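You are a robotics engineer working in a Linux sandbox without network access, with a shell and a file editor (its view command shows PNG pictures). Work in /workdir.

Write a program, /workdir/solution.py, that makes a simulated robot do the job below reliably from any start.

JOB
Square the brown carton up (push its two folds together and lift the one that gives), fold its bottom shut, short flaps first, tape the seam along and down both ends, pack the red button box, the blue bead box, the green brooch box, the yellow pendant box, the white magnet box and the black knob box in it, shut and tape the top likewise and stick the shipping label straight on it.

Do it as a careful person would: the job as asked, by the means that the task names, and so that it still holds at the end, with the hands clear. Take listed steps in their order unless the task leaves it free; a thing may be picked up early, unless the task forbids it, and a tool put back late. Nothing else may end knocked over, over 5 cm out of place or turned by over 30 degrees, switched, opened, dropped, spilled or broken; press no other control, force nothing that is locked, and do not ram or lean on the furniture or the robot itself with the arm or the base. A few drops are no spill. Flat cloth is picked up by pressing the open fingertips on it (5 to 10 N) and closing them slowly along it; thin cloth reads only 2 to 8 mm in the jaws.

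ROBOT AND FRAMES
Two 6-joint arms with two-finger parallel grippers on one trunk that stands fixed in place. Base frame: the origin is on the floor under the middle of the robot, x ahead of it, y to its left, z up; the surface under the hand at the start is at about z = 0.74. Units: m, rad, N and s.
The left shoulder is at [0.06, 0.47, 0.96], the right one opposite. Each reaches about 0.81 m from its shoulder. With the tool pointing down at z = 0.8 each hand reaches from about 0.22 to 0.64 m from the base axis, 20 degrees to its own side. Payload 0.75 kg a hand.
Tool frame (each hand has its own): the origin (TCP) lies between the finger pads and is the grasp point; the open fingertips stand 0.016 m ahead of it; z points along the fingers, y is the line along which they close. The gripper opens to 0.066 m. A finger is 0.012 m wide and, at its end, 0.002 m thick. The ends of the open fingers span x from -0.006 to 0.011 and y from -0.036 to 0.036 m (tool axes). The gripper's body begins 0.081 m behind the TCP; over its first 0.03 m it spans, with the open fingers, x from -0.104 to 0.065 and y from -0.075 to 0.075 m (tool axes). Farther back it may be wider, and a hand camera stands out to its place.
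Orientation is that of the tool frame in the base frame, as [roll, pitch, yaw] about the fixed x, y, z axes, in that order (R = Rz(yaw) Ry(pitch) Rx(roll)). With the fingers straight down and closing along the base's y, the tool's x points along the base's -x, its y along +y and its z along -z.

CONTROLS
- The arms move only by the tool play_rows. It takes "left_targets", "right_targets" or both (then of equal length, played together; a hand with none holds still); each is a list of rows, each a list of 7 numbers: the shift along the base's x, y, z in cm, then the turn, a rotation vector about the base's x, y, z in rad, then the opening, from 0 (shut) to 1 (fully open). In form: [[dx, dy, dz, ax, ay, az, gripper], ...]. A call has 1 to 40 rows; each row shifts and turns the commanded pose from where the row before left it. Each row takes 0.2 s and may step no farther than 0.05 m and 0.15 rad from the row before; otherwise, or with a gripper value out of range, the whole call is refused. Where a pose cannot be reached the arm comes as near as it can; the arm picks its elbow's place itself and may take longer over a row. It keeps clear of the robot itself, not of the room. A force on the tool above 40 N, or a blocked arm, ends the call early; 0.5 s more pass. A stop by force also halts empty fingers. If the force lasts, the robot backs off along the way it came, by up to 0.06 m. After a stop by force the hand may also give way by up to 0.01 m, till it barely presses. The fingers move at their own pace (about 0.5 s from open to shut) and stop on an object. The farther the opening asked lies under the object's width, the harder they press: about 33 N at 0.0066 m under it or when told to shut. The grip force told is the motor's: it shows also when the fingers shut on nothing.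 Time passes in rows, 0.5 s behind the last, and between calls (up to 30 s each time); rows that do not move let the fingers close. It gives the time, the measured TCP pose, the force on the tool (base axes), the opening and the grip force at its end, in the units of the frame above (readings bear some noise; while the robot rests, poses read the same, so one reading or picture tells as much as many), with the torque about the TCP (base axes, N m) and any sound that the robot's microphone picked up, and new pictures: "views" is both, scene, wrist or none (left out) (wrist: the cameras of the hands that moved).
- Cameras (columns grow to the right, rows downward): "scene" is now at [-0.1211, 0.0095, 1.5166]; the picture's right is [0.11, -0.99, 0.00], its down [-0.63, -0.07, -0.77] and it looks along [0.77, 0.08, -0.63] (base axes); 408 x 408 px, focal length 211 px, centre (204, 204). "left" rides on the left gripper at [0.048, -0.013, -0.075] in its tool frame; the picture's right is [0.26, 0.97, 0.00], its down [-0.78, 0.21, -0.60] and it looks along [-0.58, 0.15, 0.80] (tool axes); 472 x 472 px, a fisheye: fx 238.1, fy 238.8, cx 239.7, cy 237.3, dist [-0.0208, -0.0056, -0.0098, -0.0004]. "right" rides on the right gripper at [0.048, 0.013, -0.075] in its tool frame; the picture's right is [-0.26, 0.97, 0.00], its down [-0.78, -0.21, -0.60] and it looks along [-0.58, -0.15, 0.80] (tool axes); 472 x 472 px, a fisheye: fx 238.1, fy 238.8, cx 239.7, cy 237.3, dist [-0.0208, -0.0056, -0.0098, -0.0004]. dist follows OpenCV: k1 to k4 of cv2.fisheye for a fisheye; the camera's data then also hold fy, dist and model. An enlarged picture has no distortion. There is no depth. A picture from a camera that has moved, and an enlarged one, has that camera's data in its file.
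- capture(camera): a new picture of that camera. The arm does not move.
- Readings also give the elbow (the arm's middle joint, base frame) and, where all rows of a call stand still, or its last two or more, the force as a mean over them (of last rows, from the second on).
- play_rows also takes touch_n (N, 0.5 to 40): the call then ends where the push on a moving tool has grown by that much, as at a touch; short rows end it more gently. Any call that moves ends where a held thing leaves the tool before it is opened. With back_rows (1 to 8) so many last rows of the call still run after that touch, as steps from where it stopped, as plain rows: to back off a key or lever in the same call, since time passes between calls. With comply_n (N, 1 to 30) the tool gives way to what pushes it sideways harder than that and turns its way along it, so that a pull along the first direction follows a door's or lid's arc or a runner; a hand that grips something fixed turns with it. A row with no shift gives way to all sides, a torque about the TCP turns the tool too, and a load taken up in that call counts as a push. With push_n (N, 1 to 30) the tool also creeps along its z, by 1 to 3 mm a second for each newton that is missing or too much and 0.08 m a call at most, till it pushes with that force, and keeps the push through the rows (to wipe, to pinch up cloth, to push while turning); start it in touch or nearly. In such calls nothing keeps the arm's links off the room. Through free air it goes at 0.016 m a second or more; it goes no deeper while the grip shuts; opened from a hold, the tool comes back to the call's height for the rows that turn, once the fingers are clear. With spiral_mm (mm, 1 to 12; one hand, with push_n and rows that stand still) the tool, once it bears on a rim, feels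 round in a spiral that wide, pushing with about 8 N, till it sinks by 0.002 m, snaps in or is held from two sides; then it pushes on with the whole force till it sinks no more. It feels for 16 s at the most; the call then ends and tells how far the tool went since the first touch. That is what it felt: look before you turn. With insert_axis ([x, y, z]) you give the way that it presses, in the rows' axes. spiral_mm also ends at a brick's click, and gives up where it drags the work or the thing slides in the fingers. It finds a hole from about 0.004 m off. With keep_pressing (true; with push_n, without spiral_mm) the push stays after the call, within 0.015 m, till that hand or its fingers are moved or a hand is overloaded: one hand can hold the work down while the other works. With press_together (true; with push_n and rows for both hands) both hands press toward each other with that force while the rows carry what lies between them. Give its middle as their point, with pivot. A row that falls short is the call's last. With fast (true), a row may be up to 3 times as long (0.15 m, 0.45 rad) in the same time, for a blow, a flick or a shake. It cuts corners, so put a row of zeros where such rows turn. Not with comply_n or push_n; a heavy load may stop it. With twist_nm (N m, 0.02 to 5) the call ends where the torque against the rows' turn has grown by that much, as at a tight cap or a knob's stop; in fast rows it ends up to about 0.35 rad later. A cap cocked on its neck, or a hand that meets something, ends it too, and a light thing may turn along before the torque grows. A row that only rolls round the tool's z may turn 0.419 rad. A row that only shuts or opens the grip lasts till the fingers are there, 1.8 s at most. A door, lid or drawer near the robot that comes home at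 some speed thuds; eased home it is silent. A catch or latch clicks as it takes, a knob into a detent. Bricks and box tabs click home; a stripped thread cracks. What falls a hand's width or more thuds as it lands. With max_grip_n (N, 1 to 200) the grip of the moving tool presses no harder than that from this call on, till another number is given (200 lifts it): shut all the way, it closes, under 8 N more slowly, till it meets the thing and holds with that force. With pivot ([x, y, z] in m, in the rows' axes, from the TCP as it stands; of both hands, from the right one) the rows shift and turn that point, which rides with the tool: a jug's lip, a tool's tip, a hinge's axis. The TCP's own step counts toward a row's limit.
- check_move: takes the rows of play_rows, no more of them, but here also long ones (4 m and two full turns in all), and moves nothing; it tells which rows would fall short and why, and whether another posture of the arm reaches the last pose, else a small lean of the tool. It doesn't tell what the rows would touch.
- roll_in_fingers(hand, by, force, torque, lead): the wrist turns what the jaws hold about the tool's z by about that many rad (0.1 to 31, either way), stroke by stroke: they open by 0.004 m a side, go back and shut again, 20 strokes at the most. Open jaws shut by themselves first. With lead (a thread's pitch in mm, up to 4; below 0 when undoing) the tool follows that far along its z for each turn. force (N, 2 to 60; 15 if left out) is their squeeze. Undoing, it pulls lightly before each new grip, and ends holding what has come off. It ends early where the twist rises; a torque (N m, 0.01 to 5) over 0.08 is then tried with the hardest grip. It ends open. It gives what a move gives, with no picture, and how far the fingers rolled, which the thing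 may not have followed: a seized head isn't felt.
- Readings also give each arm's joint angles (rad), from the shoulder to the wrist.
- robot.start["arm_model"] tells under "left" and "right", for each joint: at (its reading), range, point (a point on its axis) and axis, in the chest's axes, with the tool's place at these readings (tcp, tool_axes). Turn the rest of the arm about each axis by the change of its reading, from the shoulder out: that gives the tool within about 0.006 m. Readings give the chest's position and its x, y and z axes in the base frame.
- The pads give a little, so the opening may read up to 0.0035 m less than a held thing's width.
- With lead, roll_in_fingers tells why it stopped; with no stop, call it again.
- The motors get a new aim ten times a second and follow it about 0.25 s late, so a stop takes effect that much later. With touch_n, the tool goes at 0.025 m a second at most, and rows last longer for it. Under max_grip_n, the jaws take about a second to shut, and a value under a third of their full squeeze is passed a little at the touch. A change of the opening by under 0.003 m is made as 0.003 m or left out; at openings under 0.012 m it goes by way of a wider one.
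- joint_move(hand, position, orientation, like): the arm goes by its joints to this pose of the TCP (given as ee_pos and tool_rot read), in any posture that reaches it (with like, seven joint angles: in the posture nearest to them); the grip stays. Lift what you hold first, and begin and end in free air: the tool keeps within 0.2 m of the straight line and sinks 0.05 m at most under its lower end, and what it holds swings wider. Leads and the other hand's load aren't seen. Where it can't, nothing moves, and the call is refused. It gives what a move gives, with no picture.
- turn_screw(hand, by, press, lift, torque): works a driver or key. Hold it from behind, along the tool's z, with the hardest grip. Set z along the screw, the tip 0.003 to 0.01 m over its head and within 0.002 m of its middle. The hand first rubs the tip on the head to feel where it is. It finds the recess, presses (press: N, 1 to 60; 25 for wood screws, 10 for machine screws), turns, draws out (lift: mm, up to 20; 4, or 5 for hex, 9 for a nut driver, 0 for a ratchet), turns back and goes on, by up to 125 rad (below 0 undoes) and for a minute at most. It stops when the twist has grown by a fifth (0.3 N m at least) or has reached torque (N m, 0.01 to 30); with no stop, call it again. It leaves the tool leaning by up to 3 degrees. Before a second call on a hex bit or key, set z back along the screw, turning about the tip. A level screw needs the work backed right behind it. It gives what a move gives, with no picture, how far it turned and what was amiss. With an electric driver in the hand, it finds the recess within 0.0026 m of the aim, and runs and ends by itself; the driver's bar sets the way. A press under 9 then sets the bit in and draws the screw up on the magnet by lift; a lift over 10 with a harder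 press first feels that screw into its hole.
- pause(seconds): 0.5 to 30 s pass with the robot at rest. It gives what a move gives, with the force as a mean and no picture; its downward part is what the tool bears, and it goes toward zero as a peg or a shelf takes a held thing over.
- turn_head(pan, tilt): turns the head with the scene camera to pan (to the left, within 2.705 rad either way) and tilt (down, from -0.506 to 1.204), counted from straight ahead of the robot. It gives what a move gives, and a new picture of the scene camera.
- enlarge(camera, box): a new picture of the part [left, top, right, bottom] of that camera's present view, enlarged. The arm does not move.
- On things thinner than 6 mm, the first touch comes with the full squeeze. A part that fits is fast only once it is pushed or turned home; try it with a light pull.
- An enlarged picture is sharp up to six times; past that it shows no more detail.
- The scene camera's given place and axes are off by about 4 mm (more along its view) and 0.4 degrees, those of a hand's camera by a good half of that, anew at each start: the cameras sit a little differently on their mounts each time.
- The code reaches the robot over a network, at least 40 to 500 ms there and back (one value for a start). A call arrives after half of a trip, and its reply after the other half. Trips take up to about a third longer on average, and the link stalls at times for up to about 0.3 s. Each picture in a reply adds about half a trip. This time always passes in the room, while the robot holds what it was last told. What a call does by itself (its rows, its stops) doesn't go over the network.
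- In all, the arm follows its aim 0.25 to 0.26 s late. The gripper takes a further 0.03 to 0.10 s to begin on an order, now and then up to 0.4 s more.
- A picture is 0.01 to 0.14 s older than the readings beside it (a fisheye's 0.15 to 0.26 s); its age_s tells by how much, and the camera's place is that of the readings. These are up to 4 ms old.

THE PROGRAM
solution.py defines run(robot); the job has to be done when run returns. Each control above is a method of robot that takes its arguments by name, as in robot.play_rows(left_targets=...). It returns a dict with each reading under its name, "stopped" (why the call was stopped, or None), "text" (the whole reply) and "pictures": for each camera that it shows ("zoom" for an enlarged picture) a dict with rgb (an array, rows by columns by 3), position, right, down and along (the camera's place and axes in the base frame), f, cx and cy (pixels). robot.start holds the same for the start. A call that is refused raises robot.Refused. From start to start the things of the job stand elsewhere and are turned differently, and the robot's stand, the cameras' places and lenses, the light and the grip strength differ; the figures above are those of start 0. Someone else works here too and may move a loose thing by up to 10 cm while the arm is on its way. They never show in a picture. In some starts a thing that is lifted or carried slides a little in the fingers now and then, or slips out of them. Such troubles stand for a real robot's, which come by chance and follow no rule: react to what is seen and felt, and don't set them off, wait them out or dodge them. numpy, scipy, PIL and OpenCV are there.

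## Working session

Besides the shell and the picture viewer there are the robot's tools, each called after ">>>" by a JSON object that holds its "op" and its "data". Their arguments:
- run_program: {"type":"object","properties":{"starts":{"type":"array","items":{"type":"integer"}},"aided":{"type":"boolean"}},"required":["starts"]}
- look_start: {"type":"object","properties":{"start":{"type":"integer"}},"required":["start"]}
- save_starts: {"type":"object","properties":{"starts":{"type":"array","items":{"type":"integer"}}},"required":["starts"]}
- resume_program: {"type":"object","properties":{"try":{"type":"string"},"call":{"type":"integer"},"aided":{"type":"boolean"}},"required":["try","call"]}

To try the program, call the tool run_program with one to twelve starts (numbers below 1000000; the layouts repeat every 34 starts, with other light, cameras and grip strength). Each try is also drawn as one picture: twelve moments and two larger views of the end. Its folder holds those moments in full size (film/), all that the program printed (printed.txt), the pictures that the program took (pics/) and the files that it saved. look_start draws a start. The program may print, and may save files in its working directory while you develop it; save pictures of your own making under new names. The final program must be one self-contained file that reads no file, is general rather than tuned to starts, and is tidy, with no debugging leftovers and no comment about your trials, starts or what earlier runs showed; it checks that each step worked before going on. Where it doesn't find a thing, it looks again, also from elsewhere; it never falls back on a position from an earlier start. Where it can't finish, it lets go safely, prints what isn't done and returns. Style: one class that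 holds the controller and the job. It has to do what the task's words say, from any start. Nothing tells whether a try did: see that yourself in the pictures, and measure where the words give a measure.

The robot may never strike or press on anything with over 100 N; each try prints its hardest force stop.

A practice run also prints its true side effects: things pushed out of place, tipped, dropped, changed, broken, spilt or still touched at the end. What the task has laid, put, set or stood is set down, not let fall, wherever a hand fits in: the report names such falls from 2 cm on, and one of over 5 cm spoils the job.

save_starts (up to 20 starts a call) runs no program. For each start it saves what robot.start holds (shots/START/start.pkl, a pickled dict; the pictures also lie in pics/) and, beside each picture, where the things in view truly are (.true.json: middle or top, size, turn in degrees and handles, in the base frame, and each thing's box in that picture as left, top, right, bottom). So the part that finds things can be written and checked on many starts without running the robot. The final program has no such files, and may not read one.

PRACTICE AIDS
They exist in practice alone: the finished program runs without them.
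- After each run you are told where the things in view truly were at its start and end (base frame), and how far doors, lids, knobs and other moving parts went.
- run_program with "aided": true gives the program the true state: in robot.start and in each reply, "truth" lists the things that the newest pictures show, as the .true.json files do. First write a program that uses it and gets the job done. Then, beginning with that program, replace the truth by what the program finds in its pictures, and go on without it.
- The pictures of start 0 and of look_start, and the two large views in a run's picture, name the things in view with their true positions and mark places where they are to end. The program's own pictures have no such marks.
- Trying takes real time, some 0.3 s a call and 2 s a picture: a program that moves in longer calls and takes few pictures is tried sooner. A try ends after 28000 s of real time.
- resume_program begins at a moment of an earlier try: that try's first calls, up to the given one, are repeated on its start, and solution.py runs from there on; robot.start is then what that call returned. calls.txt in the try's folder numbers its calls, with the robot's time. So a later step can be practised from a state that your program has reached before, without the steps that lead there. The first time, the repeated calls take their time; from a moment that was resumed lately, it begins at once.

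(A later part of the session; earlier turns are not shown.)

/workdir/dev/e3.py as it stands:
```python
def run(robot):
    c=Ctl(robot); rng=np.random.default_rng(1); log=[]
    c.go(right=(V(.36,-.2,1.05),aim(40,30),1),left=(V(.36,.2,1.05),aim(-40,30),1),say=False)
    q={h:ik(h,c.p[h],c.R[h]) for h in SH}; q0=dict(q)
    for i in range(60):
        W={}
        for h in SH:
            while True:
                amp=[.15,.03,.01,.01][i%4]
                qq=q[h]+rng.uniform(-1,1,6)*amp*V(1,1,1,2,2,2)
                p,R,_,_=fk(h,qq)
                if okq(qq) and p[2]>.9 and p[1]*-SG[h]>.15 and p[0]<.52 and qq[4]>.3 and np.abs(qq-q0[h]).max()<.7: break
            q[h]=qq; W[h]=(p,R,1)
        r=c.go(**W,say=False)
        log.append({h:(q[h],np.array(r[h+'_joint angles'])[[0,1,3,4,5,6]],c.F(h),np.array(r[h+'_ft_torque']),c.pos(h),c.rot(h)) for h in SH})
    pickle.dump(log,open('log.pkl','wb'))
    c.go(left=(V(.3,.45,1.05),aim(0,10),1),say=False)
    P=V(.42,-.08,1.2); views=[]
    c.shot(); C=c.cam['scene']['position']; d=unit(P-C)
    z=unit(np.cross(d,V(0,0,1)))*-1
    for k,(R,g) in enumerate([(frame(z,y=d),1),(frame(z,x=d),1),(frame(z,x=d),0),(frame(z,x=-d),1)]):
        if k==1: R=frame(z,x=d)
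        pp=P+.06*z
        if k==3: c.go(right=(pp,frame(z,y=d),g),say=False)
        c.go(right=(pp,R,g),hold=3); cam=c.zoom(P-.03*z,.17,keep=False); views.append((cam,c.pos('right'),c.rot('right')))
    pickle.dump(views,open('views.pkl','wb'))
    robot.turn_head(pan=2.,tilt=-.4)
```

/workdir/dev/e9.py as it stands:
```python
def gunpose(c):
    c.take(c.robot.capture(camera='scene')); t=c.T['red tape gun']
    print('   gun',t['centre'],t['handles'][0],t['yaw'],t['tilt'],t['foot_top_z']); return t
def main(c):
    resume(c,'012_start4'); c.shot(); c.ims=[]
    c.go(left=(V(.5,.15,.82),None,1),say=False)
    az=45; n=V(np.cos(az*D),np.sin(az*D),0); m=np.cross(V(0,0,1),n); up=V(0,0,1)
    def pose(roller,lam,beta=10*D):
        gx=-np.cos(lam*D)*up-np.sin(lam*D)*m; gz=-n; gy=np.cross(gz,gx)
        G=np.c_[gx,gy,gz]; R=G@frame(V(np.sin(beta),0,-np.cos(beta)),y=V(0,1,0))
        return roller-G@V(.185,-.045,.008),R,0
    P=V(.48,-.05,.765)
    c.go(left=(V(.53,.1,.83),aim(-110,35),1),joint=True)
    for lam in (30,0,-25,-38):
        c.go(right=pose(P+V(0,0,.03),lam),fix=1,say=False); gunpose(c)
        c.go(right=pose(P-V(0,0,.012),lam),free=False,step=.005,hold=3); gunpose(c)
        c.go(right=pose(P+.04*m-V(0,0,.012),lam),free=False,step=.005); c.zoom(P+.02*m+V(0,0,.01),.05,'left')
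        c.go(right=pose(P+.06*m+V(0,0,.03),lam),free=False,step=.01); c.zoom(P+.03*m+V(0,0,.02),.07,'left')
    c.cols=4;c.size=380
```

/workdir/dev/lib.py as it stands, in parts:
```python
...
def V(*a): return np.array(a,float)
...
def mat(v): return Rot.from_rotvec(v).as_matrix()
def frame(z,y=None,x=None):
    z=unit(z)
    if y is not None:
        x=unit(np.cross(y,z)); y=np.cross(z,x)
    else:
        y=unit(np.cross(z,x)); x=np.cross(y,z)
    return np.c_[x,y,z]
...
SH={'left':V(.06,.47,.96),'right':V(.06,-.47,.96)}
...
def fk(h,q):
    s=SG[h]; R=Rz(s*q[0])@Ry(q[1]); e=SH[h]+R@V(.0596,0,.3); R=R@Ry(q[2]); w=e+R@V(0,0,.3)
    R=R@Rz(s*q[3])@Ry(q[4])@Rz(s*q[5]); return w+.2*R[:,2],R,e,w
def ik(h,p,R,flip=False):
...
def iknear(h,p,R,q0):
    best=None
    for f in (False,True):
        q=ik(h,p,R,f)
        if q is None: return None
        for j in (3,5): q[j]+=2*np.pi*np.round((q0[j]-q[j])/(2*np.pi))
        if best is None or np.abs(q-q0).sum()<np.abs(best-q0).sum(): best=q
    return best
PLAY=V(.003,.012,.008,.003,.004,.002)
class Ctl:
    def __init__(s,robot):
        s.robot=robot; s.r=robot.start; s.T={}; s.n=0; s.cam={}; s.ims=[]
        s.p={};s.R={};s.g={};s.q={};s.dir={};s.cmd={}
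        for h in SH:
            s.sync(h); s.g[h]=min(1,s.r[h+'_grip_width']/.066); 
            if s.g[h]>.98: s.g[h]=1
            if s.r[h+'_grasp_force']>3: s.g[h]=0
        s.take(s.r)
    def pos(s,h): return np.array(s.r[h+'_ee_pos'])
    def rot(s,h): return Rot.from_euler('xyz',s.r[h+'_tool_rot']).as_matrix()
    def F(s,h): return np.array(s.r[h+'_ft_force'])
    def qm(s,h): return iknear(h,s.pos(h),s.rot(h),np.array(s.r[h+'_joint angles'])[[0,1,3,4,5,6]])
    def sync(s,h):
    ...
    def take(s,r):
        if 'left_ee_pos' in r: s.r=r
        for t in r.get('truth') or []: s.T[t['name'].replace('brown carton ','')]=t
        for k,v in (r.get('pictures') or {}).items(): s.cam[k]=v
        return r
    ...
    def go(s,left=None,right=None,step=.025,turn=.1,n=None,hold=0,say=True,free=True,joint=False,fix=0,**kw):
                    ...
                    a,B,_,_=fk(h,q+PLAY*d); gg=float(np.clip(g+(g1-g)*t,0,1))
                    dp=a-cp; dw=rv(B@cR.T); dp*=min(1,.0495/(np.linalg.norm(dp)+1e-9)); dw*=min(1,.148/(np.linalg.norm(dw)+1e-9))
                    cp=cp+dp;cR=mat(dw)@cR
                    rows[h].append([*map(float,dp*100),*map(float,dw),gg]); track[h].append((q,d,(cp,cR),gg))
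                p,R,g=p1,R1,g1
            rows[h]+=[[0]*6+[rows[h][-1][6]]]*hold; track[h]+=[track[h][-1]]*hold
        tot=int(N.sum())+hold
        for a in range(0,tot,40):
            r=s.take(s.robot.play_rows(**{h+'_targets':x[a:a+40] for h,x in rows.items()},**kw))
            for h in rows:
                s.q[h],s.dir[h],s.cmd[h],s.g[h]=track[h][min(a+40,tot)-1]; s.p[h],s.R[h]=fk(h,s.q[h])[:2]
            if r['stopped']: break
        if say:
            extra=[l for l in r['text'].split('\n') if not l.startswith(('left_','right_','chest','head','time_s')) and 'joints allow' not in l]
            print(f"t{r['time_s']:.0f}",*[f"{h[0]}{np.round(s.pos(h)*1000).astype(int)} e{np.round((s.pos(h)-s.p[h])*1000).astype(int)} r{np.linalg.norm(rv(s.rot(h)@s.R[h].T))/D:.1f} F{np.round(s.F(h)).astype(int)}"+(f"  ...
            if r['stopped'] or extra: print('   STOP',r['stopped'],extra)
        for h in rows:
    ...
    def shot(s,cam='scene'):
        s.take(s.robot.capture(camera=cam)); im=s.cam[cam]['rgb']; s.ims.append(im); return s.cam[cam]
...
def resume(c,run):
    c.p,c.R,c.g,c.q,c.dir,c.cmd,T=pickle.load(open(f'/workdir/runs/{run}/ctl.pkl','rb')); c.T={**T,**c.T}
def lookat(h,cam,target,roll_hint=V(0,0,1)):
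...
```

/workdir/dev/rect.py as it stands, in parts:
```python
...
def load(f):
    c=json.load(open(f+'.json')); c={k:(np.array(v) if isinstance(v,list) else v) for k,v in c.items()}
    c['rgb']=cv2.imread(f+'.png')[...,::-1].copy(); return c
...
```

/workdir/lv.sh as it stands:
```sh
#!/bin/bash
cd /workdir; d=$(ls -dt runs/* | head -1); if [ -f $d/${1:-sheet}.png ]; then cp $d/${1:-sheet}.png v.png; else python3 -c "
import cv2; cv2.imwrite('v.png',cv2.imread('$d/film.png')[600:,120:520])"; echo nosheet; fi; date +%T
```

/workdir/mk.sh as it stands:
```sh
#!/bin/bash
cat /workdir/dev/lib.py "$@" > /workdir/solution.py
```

>>> {"op": "resume_program", "data": {"try": "012_start4", "call": 36, "aided": true}}

```text
start 4: the program crashed; ended at 66 s after 9 calls; force stops 0; side effects: tape gun is still touched; picture: runs/014_start4/film.png
truly, at the start (base frame, m): red button box middle [0.395, 0.397, 0.769], turned -87.0 degrees; brown carton inside top [0.423, 0.1, 0.818], turned -90.0 degrees; blue bead box middle [0.395, 0.303, 0.769], turned -94.0 degrees; green brooch box middle [0.485, 0.397, 0.769], turned -89.0 degrees; yellow pendant box middle [0.485, 0.303, 0.769], turned -87.0 degrees; white magnet box middle [0.575, 0.397, 0.769], turned -94.0 degrees; black knob box middle [0.575, 0.303, 0.769], turned -89.0 degrees; shipping label middle [0.5, -0.407, 0.827], turned -90.0 degrees; brown carton back bottom flap middle [0.379, -0.05, 0.751], turned to 0.0 degrees (shut 90.0, open 0.0); brown carton front bottom flap middle [0.379, 0.1, 0.742], turned to 0.0 degrees (shut 90.0, open 0.0); brown carton left bottom flap middle [0.383, 0.13, 0.748], turned to 0.0 degrees (shut 90.0, open 0.0); brown carton back wall middle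 [0.466, -0.05, 0.751], turned to 178.0 degrees (shut 90.0, open 0.0); brown carton left wall middle [0.465, 0.13, 0.748], turned to 2.0 degrees (shut 90.0, open 0.0); brown carton back top flap middle [0.552, -0.05, 0.751], turned to 0.0 degrees (shut 90.0, open 0.0); brown carton front top flap middle [0.552, 0.1, 0.742], turned to 0.0 degrees (shut 90.0, open 0.0); brown carton left top flap middle [0.548, 0.13, 0.748], turned to 0.0 degrees (shut 90.0, open 0.0)
truly, at the end (base frame, m): red button box middle [0.395, 0.397, 0.769], turned -87.0 degrees; brown carton inside top [0.434, 0.116, 0.818], turned -90.0 degrees; blue bead box middle [0.395, 0.303, 0.769], turned -94.0 degrees; green brooch box middle [0.485, 0.397, 0.769], turned -89.0 degrees; yellow pendant box middle [0.485, 0.303, 0.769], turned -87.0 degrees; white magnet box middle [0.575, 0.397, 0.769], turned -94.0 degrees; black knob box middle [0.575, 0.303, 0.769], turned -89.0 degrees; shipping label middle [0.5, -0.407, 0.827], turned -90.0 degrees; red tape gun middle [0.426, -0.006, 0.913], turned -42.0 degrees; brown carton left top flap middle [0.558, 0.147, 0.748], turned to 0.0 degrees (shut 90.0, open 0.0); brown carton left wall middle [0.476, 0.147, 0.748], turned to 2.0 degrees (shut 90.0, open 0.0); brown carton back top flap middle [0.563, -0.033, 0.751], turned to 0.0 degrees (shut 90.0, open 0.0); brown carton back wall middle [0.477, -0.033, 0.751], turned to 178.0 degrees (shut 90.0, open 0.0); brown carton left bottom flap middle [0.393, 0.146, 0.748], turned to 0.0 degrees (shut 90.0, open 0.0); brown carton front bottom flap middle [0.39, 0.116, 0.742], turned to 0.0 degrees (shut 90.0, open 0.0); brown carton back bottom flap middle [0.391, -0.034, 0.751], turned to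 0.4 degrees (shut 90.0, open 0.0)
truly, parts that move: brown carton back bottom flap turns from 90 (shut) to 0 (open) degrees: 0 at the start, 0 to 0.4 on the way, 0.4 at the end; brown carton front bottom flap turns from 90 (shut) to 0 (open) degrees: 0 at the start, 0 to 0 on the way, 0 at the end; brown carton left bottom flap turns from 90 (shut) to 0 (open) degrees: 0 at the start, 0 to 0 on the way, 0 at the end; brown carton back wall turns from 90 (shut) to 0 (open) degrees: 178 at the start, 178 to 178 on the way, 178 at the end; brown carton left wall turns from 90 (shut) to 0 (open) degrees: 2 at the start, 2 to 2 on the way, 2 at the end; brown carton back top flap turns from 90 (shut) to 0 (open) degrees: 0 at the start, 0 to 0 on the way, 0 at the end; brown carton front top flap turns from 90 (shut) to 0 (open) degrees: 0 at the start, 0 to 0 on the way, 0 at the end; brown carton left top flap turns from 90 (shut) to 0 (open) degrees: 0 at the start, 0 to 0 on the way, 0 at the end
t58 l[534 101 835] e[4 1 5] r2.5 F[-13   6   1]
   gun [0.457, -0.036, 0.937] [0.415, 0.006, 1.011] -47.0 88 [0.771, 1.102]
t63 r[446  -8 953] e[-1 -2 17] r1.7 F[0 2 0] w21.8/33
   gun [0.456, -0.037, 0.914] [0.412, 0.004, 0.988] -42.0 90 [0.749, 1.079]
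t66 r[417  21 952] e[-2  0 16] r1.8 F[-3 -7 -2] w21.8/32
Traceback (most recent call last):
  File "solution.py", line 160, in run
    try: main(c)
         ~~~~^^^
  File "solution.py", line 186, in main
    c.go(right=pose(P+.04*m-V(0,0,.012),lam),free=False,step=.005); c.zoom(P+.02*m+V(0,0,.01),.05,'left')
                                                                    ~~~~~~^^^^^^^^^^^^^^^^^^^^^^^^^^^^^^^
  File "solution.py", line 130, in zoom
    c=s.cam[cam]
      ~~~~~^^^^^
KeyError: 'left'
```

```bash
/workdir/lv.sh
```

```text
nosheet
03:50:17
```

View /workdir/v.png

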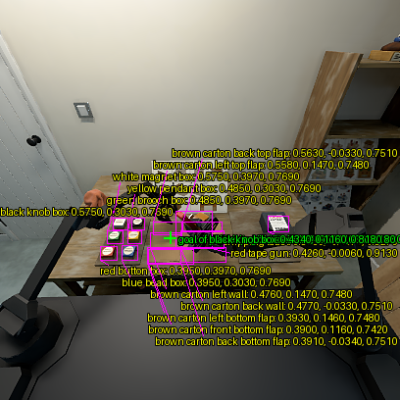

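```bash
cd /workdir; python3 - <<'EOF'
s=open('dev/lib.py').read()
s=s.replace("""        c=s.cam[cam]
        if cam!='scene':
            c=dict(c); h=cam;""","""        if cam=='scene' and cam not in s.cam: s.shot(); s.ims.pop()
        c=s.cam.get('scene')
        if cam!='scene':
            c=dict(model='fisheye',f=238.1,fy=238.8,cx=239.7,cy=237.3,dist=[-0.0208,-0.0056,-0.0098,-0.0004],rgb=np.zeros((472,1))); h=cam;""")
open('dev/lib.py','w').write(s)
EOF
./mk.sh dev/e9.py
```

```text
(no output)
```

>>> {"op": "resume_program", "data": {"try": "012_start4", "call": 36, "aided": true}}

```text
start 4: the program crashed; ended at 67 s after 12 calls; force stops 0; side effects: tape gun is still touched; picture: runs/015_start4/film.png
truly, at the start (base frame, m): red button box middle [0.395, 0.397, 0.769], turned -87.0 degrees; brown carton inside top [0.423, 0.1, 0.818], turned -90.0 degrees; blue bead box middle [0.395, 0.303, 0.769], turned -94.0 degrees; green brooch box middle [0.485, 0.397, 0.769], turned -89.0 degrees; yellow pendant box middle [0.485, 0.303, 0.769], turned -87.0 degrees; white magnet box middle [0.575, 0.397, 0.769], turned -94.0 degrees; black knob box middle [0.575, 0.303, 0.769], turned -89.0 degrees; shipping label middle [0.5, -0.407, 0.827], turned -90.0 degrees; brown carton back bottom flap middle [0.379, -0.05, 0.751], turned to 0.0 degrees (shut 90.0, open 0.0); brown carton front bottom flap middle [0.379, 0.1, 0.742], turned to 0.0 degrees (shut 90.0, open 0.0); brown carton left bottom flap middle [0.383, 0.13, 0.748], turned to 0.0 degrees (shut 90.0, open 0.0); brown carton back wall middle [0.466, -0.05, 0.751], turned to 178.0 degrees (shut 90.0, open 0.0); brown carton left wall middle [0.465, 0.13, 0.748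], turned to 2.0 degrees (shut 90.0, open 0.0); brown carton back top flap middle [0.552, -0.05, 0.751], turned to 0.0 degrees (shut 90.0, open 0.0); brown carton front top flap middle [0.552, 0.1, 0.742], turned to 0.0 degrees (shut 90.0, open 0.0); brown carton left top flap middle [0.548, 0.13, 0.748], turned to 0.0 degrees (shut 90.0, open 0.0)
truly, at the end (base frame, m): red button box middle [0.395, 0.397, 0.769], turned -87.0 degrees; brown carton inside top [0.434, 0.116, 0.818], turned -90.0 degrees; blue bead box middle [0.395, 0.303, 0.769], turned -94.0 degrees; green brooch box middle [0.485, 0.397, 0.769], turned -89.0 degrees; yellow pendant box middle [0.485, 0.303, 0.769], turned -87.0 degrees; white magnet box middle [0.575, 0.397, 0.769], turned -94.0 degrees; black knob box middle [0.575, 0.303, 0.769], turned -89.0 degrees; shipping label middle [0.5, -0.407, 0.827], turned -90.0 degrees; red tape gun middle [0.413, 0.011, 0.943], turned -43.0 degrees; brown carton left top flap middle [0.558, 0.147, 0.748], turned to 0.0 degrees (shut 90.0, open 0.0); brown carton left wall middle [0.476, 0.147, 0.748], turned to 2.0 degrees (shut 90.0, open 0.0); brown carton back top flap middle [0.563, -0.033, 0.751], turned to 0.0 degrees (shut 90.0, open 0.0); brown carton back wall middle [0.477, -0.033, 0.751], turned to 178.0 degrees (shut 90.0, open 0.0); brown carton left bottom flap middle [0.393, 0.146, 0.748], turned to 0.0 degrees (shut 90.0, open 0.0); brown carton front bottom flap middle [0.39, 0.116, 0.742], turned to 0.0 degrees (shut 90.0, open 0.0); brown carton back bottom flap middle [0.391, -0.034, 0.751], turned to 0.4 degrees (shut 90.0, open 0.0)
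truly, parts that move: brown carton back bottom flap turns from 90 (shut) to 0 (open) degrees: 0 at the start, 0 to 0.4 on the way, 0.4 at the end; brown carton front bottom flap turns from 90 (shut) to 0 (open) degrees: 0 at the start, 0 to 0 on the way, 0 at the end; brown carton left bottom flap turns from 90 (shut) to 0 (open) degrees: 0 at the start, 0 to 0 on the way, 0 at the end; brown carton back wall turns from 90 (shut) to 0 (open) degrees: 178 at the start, 178 to 178 on the way, 178 at the end; brown carton left wall turns from 90 (shut) to 0 (open) degrees: 2 at the start, 2 to 2 on the way, 2 at the end; brown carton back top flap turns from 90 (shut) to 0 (open) degrees: 0 at the start, 0 to 0 on the way, 0 at the end; brown carton front top flap turns from 90 (shut) to 0 (open) degrees: 0 at the start, 0 to 0 on the way, 0 at the end; brown carton left top flap turns from 90 (shut) to 0 (open) degrees: 0 at the start, 0 to 0 on the way, 0 at the end
t58 l[534 101 835] e[4 1 5] r2.5 F[-13   6   1]
   gun [0.457, -0.036, 0.937] [0.415, 0.006, 1.011] -47.0 88 [0.771, 1.102]
t63 r[446  -8 952] e[-2 -2 16] r1.6 F[0 1 0] w21.8/33
   gun [0.456, -0.037, 0.914] [0.412, 0.004, 0.988] -43.0 90 [0.749, 1.078]
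t66 r[417  21 952] e[-3 -1 16] r1.7 F[-3 -7 -2] w21.8/32
t67 r[405  38 981] e[-1  2  3] r0.9 F[-1 -1 -9] w21.8/32
Traceback (most recent call last):
  File "solution.py", line 161, in run
    try: main(c)
         ~~~~^^^
  File "solution.py", line 185, in main
    c.go(right=pose(P+V(0,0,.03),lam),fix=1,say=False); gunpose(c)
    ~~~~^^^^^^^^^^^^^^^^^^^^^^^^^^^^^^^^^^^^^^^^^^^^^^
  File "solution.py", line 100, in go
    assert okq(q1),(h,p+(p1-p)*t,q1)
           ~~~^^^^
AssertionError: ('right', array([ 0.4854, -0.0441,  0.9793]), array([ 0.7989,  0.4228,  1.8575, -3.0651,  0.5381, -0.2108]))
```

```bash
/workdir/lv.sh
```

```text
03:51:49
```

View /workdir/v.png

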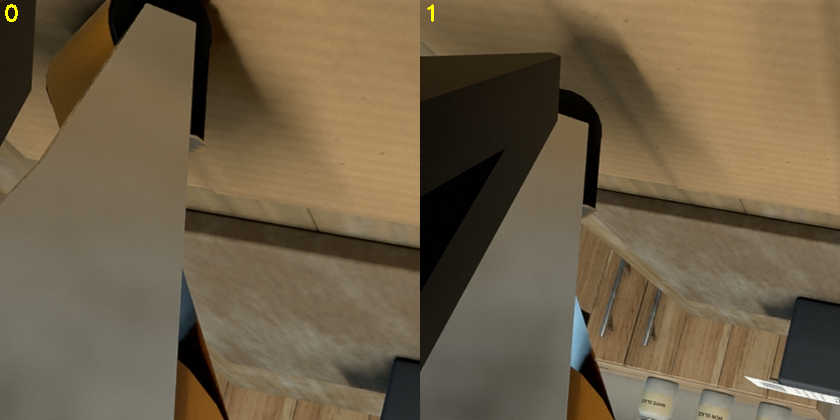

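```bash
cd /workdir; python3 - <<'EOF'
import sys; sys.path.insert(0,'dev')
from lib import *
up=V(0,0,1)
for az in (20,70,90):
    n=V(np.cos(az*D),np.sin(az*D),0); m=np.cross(up,n)
    def pose(roller,lam,beta=10*D):
        gx=-np.cos(lam*D)*up-np.sin(lam*D)*m; gz=-n; gy=np.cross(gz,gx)
        G=np.c_[gx,gy,gz]; R=G@frame(V(np.sin(beta),0,-np.cos(beta)),y=V(0,1,0))
        return roller-G@V(.185,-.045,.008),R,0
    for lam in (30,0,-38): print(az,lam,ik('right',*pose(V(.48,.08,.79),lam)[:2]))
EOF
sed -i 's/az=45; n=/az=75; n=/; s/P=V(.48,-.05,.765)/P=V(.49,.0,.765)/; s/V(.53,.1,.83),aim(-110,35)/V(.50,.16,.84),aim(-95,40)/; s/for lam in (30,0,-25,-38)/for lam in (0,-25,-38)/' dev/e9.py; ./mk.sh dev/e9.py
```

```text
20 30 [ 1.1944  1.1157  0.5739 -1.4709  0.9246 -2.0656]
20 0 [ 1.0438  0.7293  1.3054 -1.8537  0.7162 -1.0593]
20 -38 [ 0.8239  0.6895  1.6953 -2.5909  0.746   0.2995]
70 30 [ 0.9416  0.6729  1.4395  2.6712  0.4298 -0.1265]
70 0 [0.7316 0.8046 1.1609 1.9295 0.5179 1.0711]
70 -38 [0.5469 1.3462 0.3356 1.4877 0.7771 2.2223]
90 30 [0.8022 0.7079 1.3726 1.944  0.7317 0.4349]
90 0 [0.6602 1.0692 0.643  1.4597 0.899  1.5282]
90 -38 None
```

>>> {"op": "resume_program", "data": {"try": "012_start4", "call": 36, "aided": true}}

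```text
start 4: the program crashed; ended at 57 s after 3 calls; force stops 0; side effects: tape gun is still touched; picture: runs/016_start4/film.png
truly, at the start (base frame, m): red button box middle [0.395, 0.397, 0.769], turned -87.0 degrees; brown carton inside top [0.423, 0.1, 0.818], turned -90.0 degrees; blue bead box middle [0.395, 0.303, 0.769], turned -94.0 degrees; green brooch box middle [0.485, 0.397, 0.769], turned -89.0 degrees; yellow pendant box middle [0.485, 0.303, 0.769], turned -87.0 degrees; white magnet box middle [0.575, 0.397, 0.769], turned -94.0 degrees; black knob box middle [0.575, 0.303, 0.769], turned -89.0 degrees; shipping label middle [0.5, -0.407, 0.827], turned -90.0 degrees; brown carton back bottom flap middle [0.379, -0.05, 0.751], turned to 0.0 degrees (shut 90.0, open 0.0); brown carton front bottom flap middle [0.379, 0.1, 0.742], turned to 0.0 degrees (shut 90.0, open 0.0); brown carton left bottom flap middle [0.383, 0.13, 0.748], turned to 0.0 degrees (shut 90.0, open 0.0); brown carton back wall middle [0.466, -0.05, 0.751], turned to 178.0 degrees (shut 90.0, open 0.0); brown carton left wall middle [0.465, 0.13, 0.748], turned to 2.0 degrees (shut 90.0, open 0.0); brown carton back top flap middle [0.552, -0.05, 0.751], turned to 0.0 degrees (shut 90.0, open 0.0); brown carton front top flap middle [0.552, 0.1, 0.742], turned to 0.0 degrees (shut 90.0, open 0.0); brown carton left top flap middle [0.548, 0.13, 0.748], turned to 0.0 degrees (shut 90.0, open 0.0)
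truly, at the end (base frame, m): red button box middle [0.395, 0.397, 0.769], turned -87.0 degrees; brown carton inside top [0.434, 0.116, 0.818], turned -90.0 degrees; blue bead box middle [0.395, 0.303, 0.769], turned -94.0 degrees; green brooch box middle [0.485, 0.397, 0.769], turned -89.0 degrees; yellow pendant box middle [0.485, 0.303, 0.769], turned -87.0 degrees; white magnet box middle [0.575, 0.397, 0.769], turned -94.0 degrees; black knob box middle [0.575, 0.303, 0.769], turned -89.0 degrees; shipping label middle [0.5, -0.407, 0.827], turned -90.0 degrees; red tape gun middle [0.368, 0.023, 0.931], turned -46.0 degrees; brown carton left wall middle [0.476, 0.147, 0.748], turned to 2.0 degrees (shut 90.0, open 0.0); brown carton left top flap middle [0.558, 0.147, 0.748], turned to 0.0 degrees (shut 90.0, open 0.0); brown carton left bottom flap middle [0.393, 0.146, 0.748], turned to 0.0 degrees (shut 90.0, open 0.0); brown carton front bottom flap middle [0.39, 0.116, 0.742], turned to 0.0 degrees (shut 90.0, open 0.0); order board middle [0.485, 0.35, 0.746], turned -90.0 degrees; brown carton back wall middle [0.477, -0.033, 0.751], turned to 178.0 degrees (shut 90.0, open 0.0); brown carton back top flap middle [0.563, -0.033, 0.751], turned to 0.0 degrees (shut 90.0, open 0.0)
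truly, parts that move: brown carton back bottom flap turns from 90 (shut) to 0 (open) degrees: 0 at the start, 0 to 0 on the way, 0 at the end; brown carton front bottom flap turns from 90 (shut) to 0 (open) degrees: 0 at the start, 0 to 0 on the way, 0 at the end; brown carton left bottom flap turns from 90 (shut) to 0 (open) degrees: 0 at the start, 0 to 0 on the way, 0 at the end; brown carton back wall turns from 90 (shut) to 0 (open) degrees: 178 at the start, 178 to 178 on the way, 178 at the end; brown carton left wall turns from 90 (shut) to 0 (open) degrees: 2 at the start, 2 to 2 on the way, 2 at the end; brown carton back top flap turns from 90 (shut) to 0 (open) degrees: 0 at the start, 0 to 0 on the way, 0 at the end; brown carton front top flap turns from 90 (shut) to 0 (open) degrees: 0 at the start, 0 to 0 on the way, 0 at the end; brown carton left top flap turns from 90 (shut) to 0 (open) degrees: 0 at the start, 0 to 0 on the way, 0 at the end
t57 l[503 160 850] e[ 3  0 10] r2.0 F[-8  3  2]
Traceback (most recent call last):
  File "solution.py", line 161, in run
    try: main(c)
         ~~~~^^^
  File "solution.py", line 185, in main
    c.go(right=pose(P+V(0,0,.03),lam),fix=1,say=False); gunpose(c)
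    ~~~~^^^^^^^^^^^^^^^^^^^^^^^^^^^^^^^^^^^^^^^^^^^^^^
  File "solution.py", line 100, in go
    assert okq(q1),(h,p+(p1-p)*t,q1)
           ~~~^^^^
AssertionError: ('right', array([0.4271, 0.0293, 0.9814]), array([ 0.9435,  0.4547,  1.7678, -3.0937,  0.4507, -0.3733]))
```

```bash
/workdir/lv.sh
```

```text
nosheet
03:53:15
```

View /workdir/v.png

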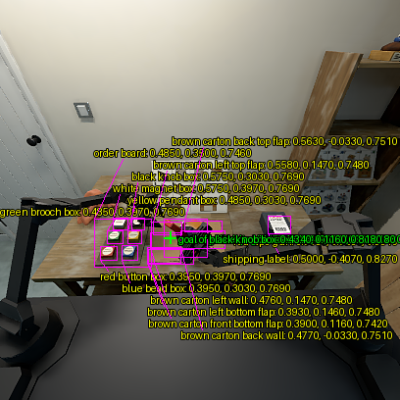

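```bash
cd /workdir; cat > dev/mock.py <<'EOF'
"""dry run: python3 dev/mock.py START [RUN]  (perfect tracking, stale truth)"""
import sys,os,runpy,io,contextlib; sys.path.insert(0,'/workdir/dev')
from lib import *
class Robot:
    class Refused(Exception): pass
    def __init__(s,start,run=None):
        st=pickle.load(open(f'/workdir/shots/{start}/start.pkl','rb')); s.pics={k:st.get(k) or st['pictures'][k] for k in('scene','left','right')}
        s.truth=[t for c in ('scene','left','right') for t in json.load(open(f'/workdir/shots/{start}/pics/000_{c}.true.json'))['things']]
        s.q={h:np.array(st[h+'_joint angles'])[[0,1,3,4,5,6]] for h in SH}; s.g={h:1 for h in SH}; s.t=0; s.n=0
        if run:
            p,R,s.g,s.q,_,_,T=pickle.load(open(f'/workdir/runs/{run}/ctl.pkl','rb'))[:7]; s.truth=list(T.values())
        s.c={h:fk(h,s.q[h])[:2] for h in SH}; s.start=s.reply()
    def reply(s):
        s.n+=1; r={'stopped':None,'text':'','time_s':s.t,'truth':s.truth,'pictures':{**s.pics,'zoom':s.pics['scene']}}
        for h in SH:
            p,R=fk(h,s.q[h])[:2]; r.update({h+'_ee_pos':p,h+'_tool_rot':Rot.from_matrix(R).as_euler('xyz'),h+'_ft_force':np.zeros(3),h+'_ft_torque':np.zeros(3),h+'_grip_width':s.g[h]*.066,h+'_grasp_force':0.,h+'_joint angles':np.insert(s.q[h],2,0)})
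        return r
    def play_rows(s,**k):
        for h in SH:
            for r in k.get(h+'_targets',[]):
                p,R=s.c[h]; s.c[h]=(p+np.array(r[:3])/100,mat(r[3:6])@R); q=iknear(h,*s.c[h],s.q[h]); s.g[h]=r[6]
                if q is not None: s.q[h]=s.q[h]+np.sign(q-s.q[h])*np.maximum(np.abs(q-s.q[h])-PLAY,0)
        s.t+=.5+.2*max(len(k.get(h+'_targets',[])) for h in SH); return s.reply()
    def __getattr__(s,n): return lambda **k: s.reply()
os.makedirs('/tmp/mock',exist_ok=True); os.chdir('/tmp/mock'); r=Robot(*sys.argv[1:3])
with contextlib.redirect_stdout(io.StringIO()): runpy.run_path('/workdir/solution.py')['run'](r)
print('mock ok',round(r.t),'s',r.n,'calls')
EOF
sed -i 's/az=75; n=/az=20; n=/; s/P=V(.49,.0,.765)/P=V(.48,-.04,.765)/; s/V(.50,.16,.84),aim(-95,40)/V(.54,.10,.84),aim(-115,35)/' dev/e9.py; ./mk.sh dev/e9.py; python3 dev/mock.py 4 012_start4 2>&1 | tail -4
```

```text
mock ok 32 s 29 calls
```

```bash
cd /workdir; ls; ls dev runs; cat dev/e9.py; cat lv.sh mk.sh
```

```text
dev
lv.sh
mk.sh
pics
runs
shots
solution.py
start0
stats0.py
v.png
dev:
e1.py
e2.py
e3.py
e4.py
e5.py
e6.py
e7.py
e8.py
e9.py
fr.py
fr2.py
gv.py
kin.py
lib.py
mock.py
rect.py

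runs:
002_start1
003_start1
005_start4
006_start4
007_start14
007_start4
008_start4
009_start4
010_start4
011_start4
012_start4
013_start4
014_start4
015_start4
016_start4
def gunpose(c):
    c.take(c.robot.capture(camera='scene')); t=c.T['red tape gun']
    print('   gun',t['centre'],t['handles'][0],t['yaw'],t['tilt'],t['foot_top_z']); return t
def main(c):
    resume(c,'012_start4'); c.shot(); c.ims=[]
    c.go(left=(V(.5,.15,.82),None,1),say=False)
    az=20; n=V(np.cos(az*D),np.sin(az*D),0); m=np.cross(V(0,0,1),n); up=V(0,0,1)
    def pose(roller,lam,beta=10*D):
        gx=-np.cos(lam*D)*up-np.sin(lam*D)*m; gz=-n; gy=np.cross(gz,gx)
        G=np.c_[gx,gy,gz]; R=G@frame(V(np.sin(beta),0,-np.cos(beta)),y=V(0,1,0))
        return roller-G@V(.185,-.045,.008),R,0
    P=V(.48,-.04,.765)
    c.go(left=(V(.54,.10,.84),aim(-115,35),1),joint=True)
    for lam in (0,-25,-38):
        c.go(right=pose(P+V(0,0,.03),lam),fix=1,say=False); gunpose(c)
        c.go(right=pose(P-V(0,0,.012),lam),free=False,step=.005,hold=3); gunpose(c)
        c.go(right=pose(P+.04*m-V(0,0,.012),lam),free=False,step=.005); c.zoom(P+.02*m+V(0,0,.01),.05,'left')
        c.go(right=pose(P+.06*m+V(0,0,.03),lam),free=False,step=.01); c.zoom(P+.03*m+V(0,0,.02),.07,'left')
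    c.cols=4;c.size=380
#!/bin/bash
cd /workdir; d=$(ls -dt runs/* | head -1); if [ -f $d/${1:-sheet}.png ]; then cp $d/${1:-sheet}.png v.png; else python3 -c "
import cv2; cv2.imwrite('v.png',cv2.imread('$d/film.png')[600:,120:520])"; echo nosheet; fi; date +%T
#!/bin/bash
cat /workdir/dev/lib.py "$@" > /workdir/solution.py
```

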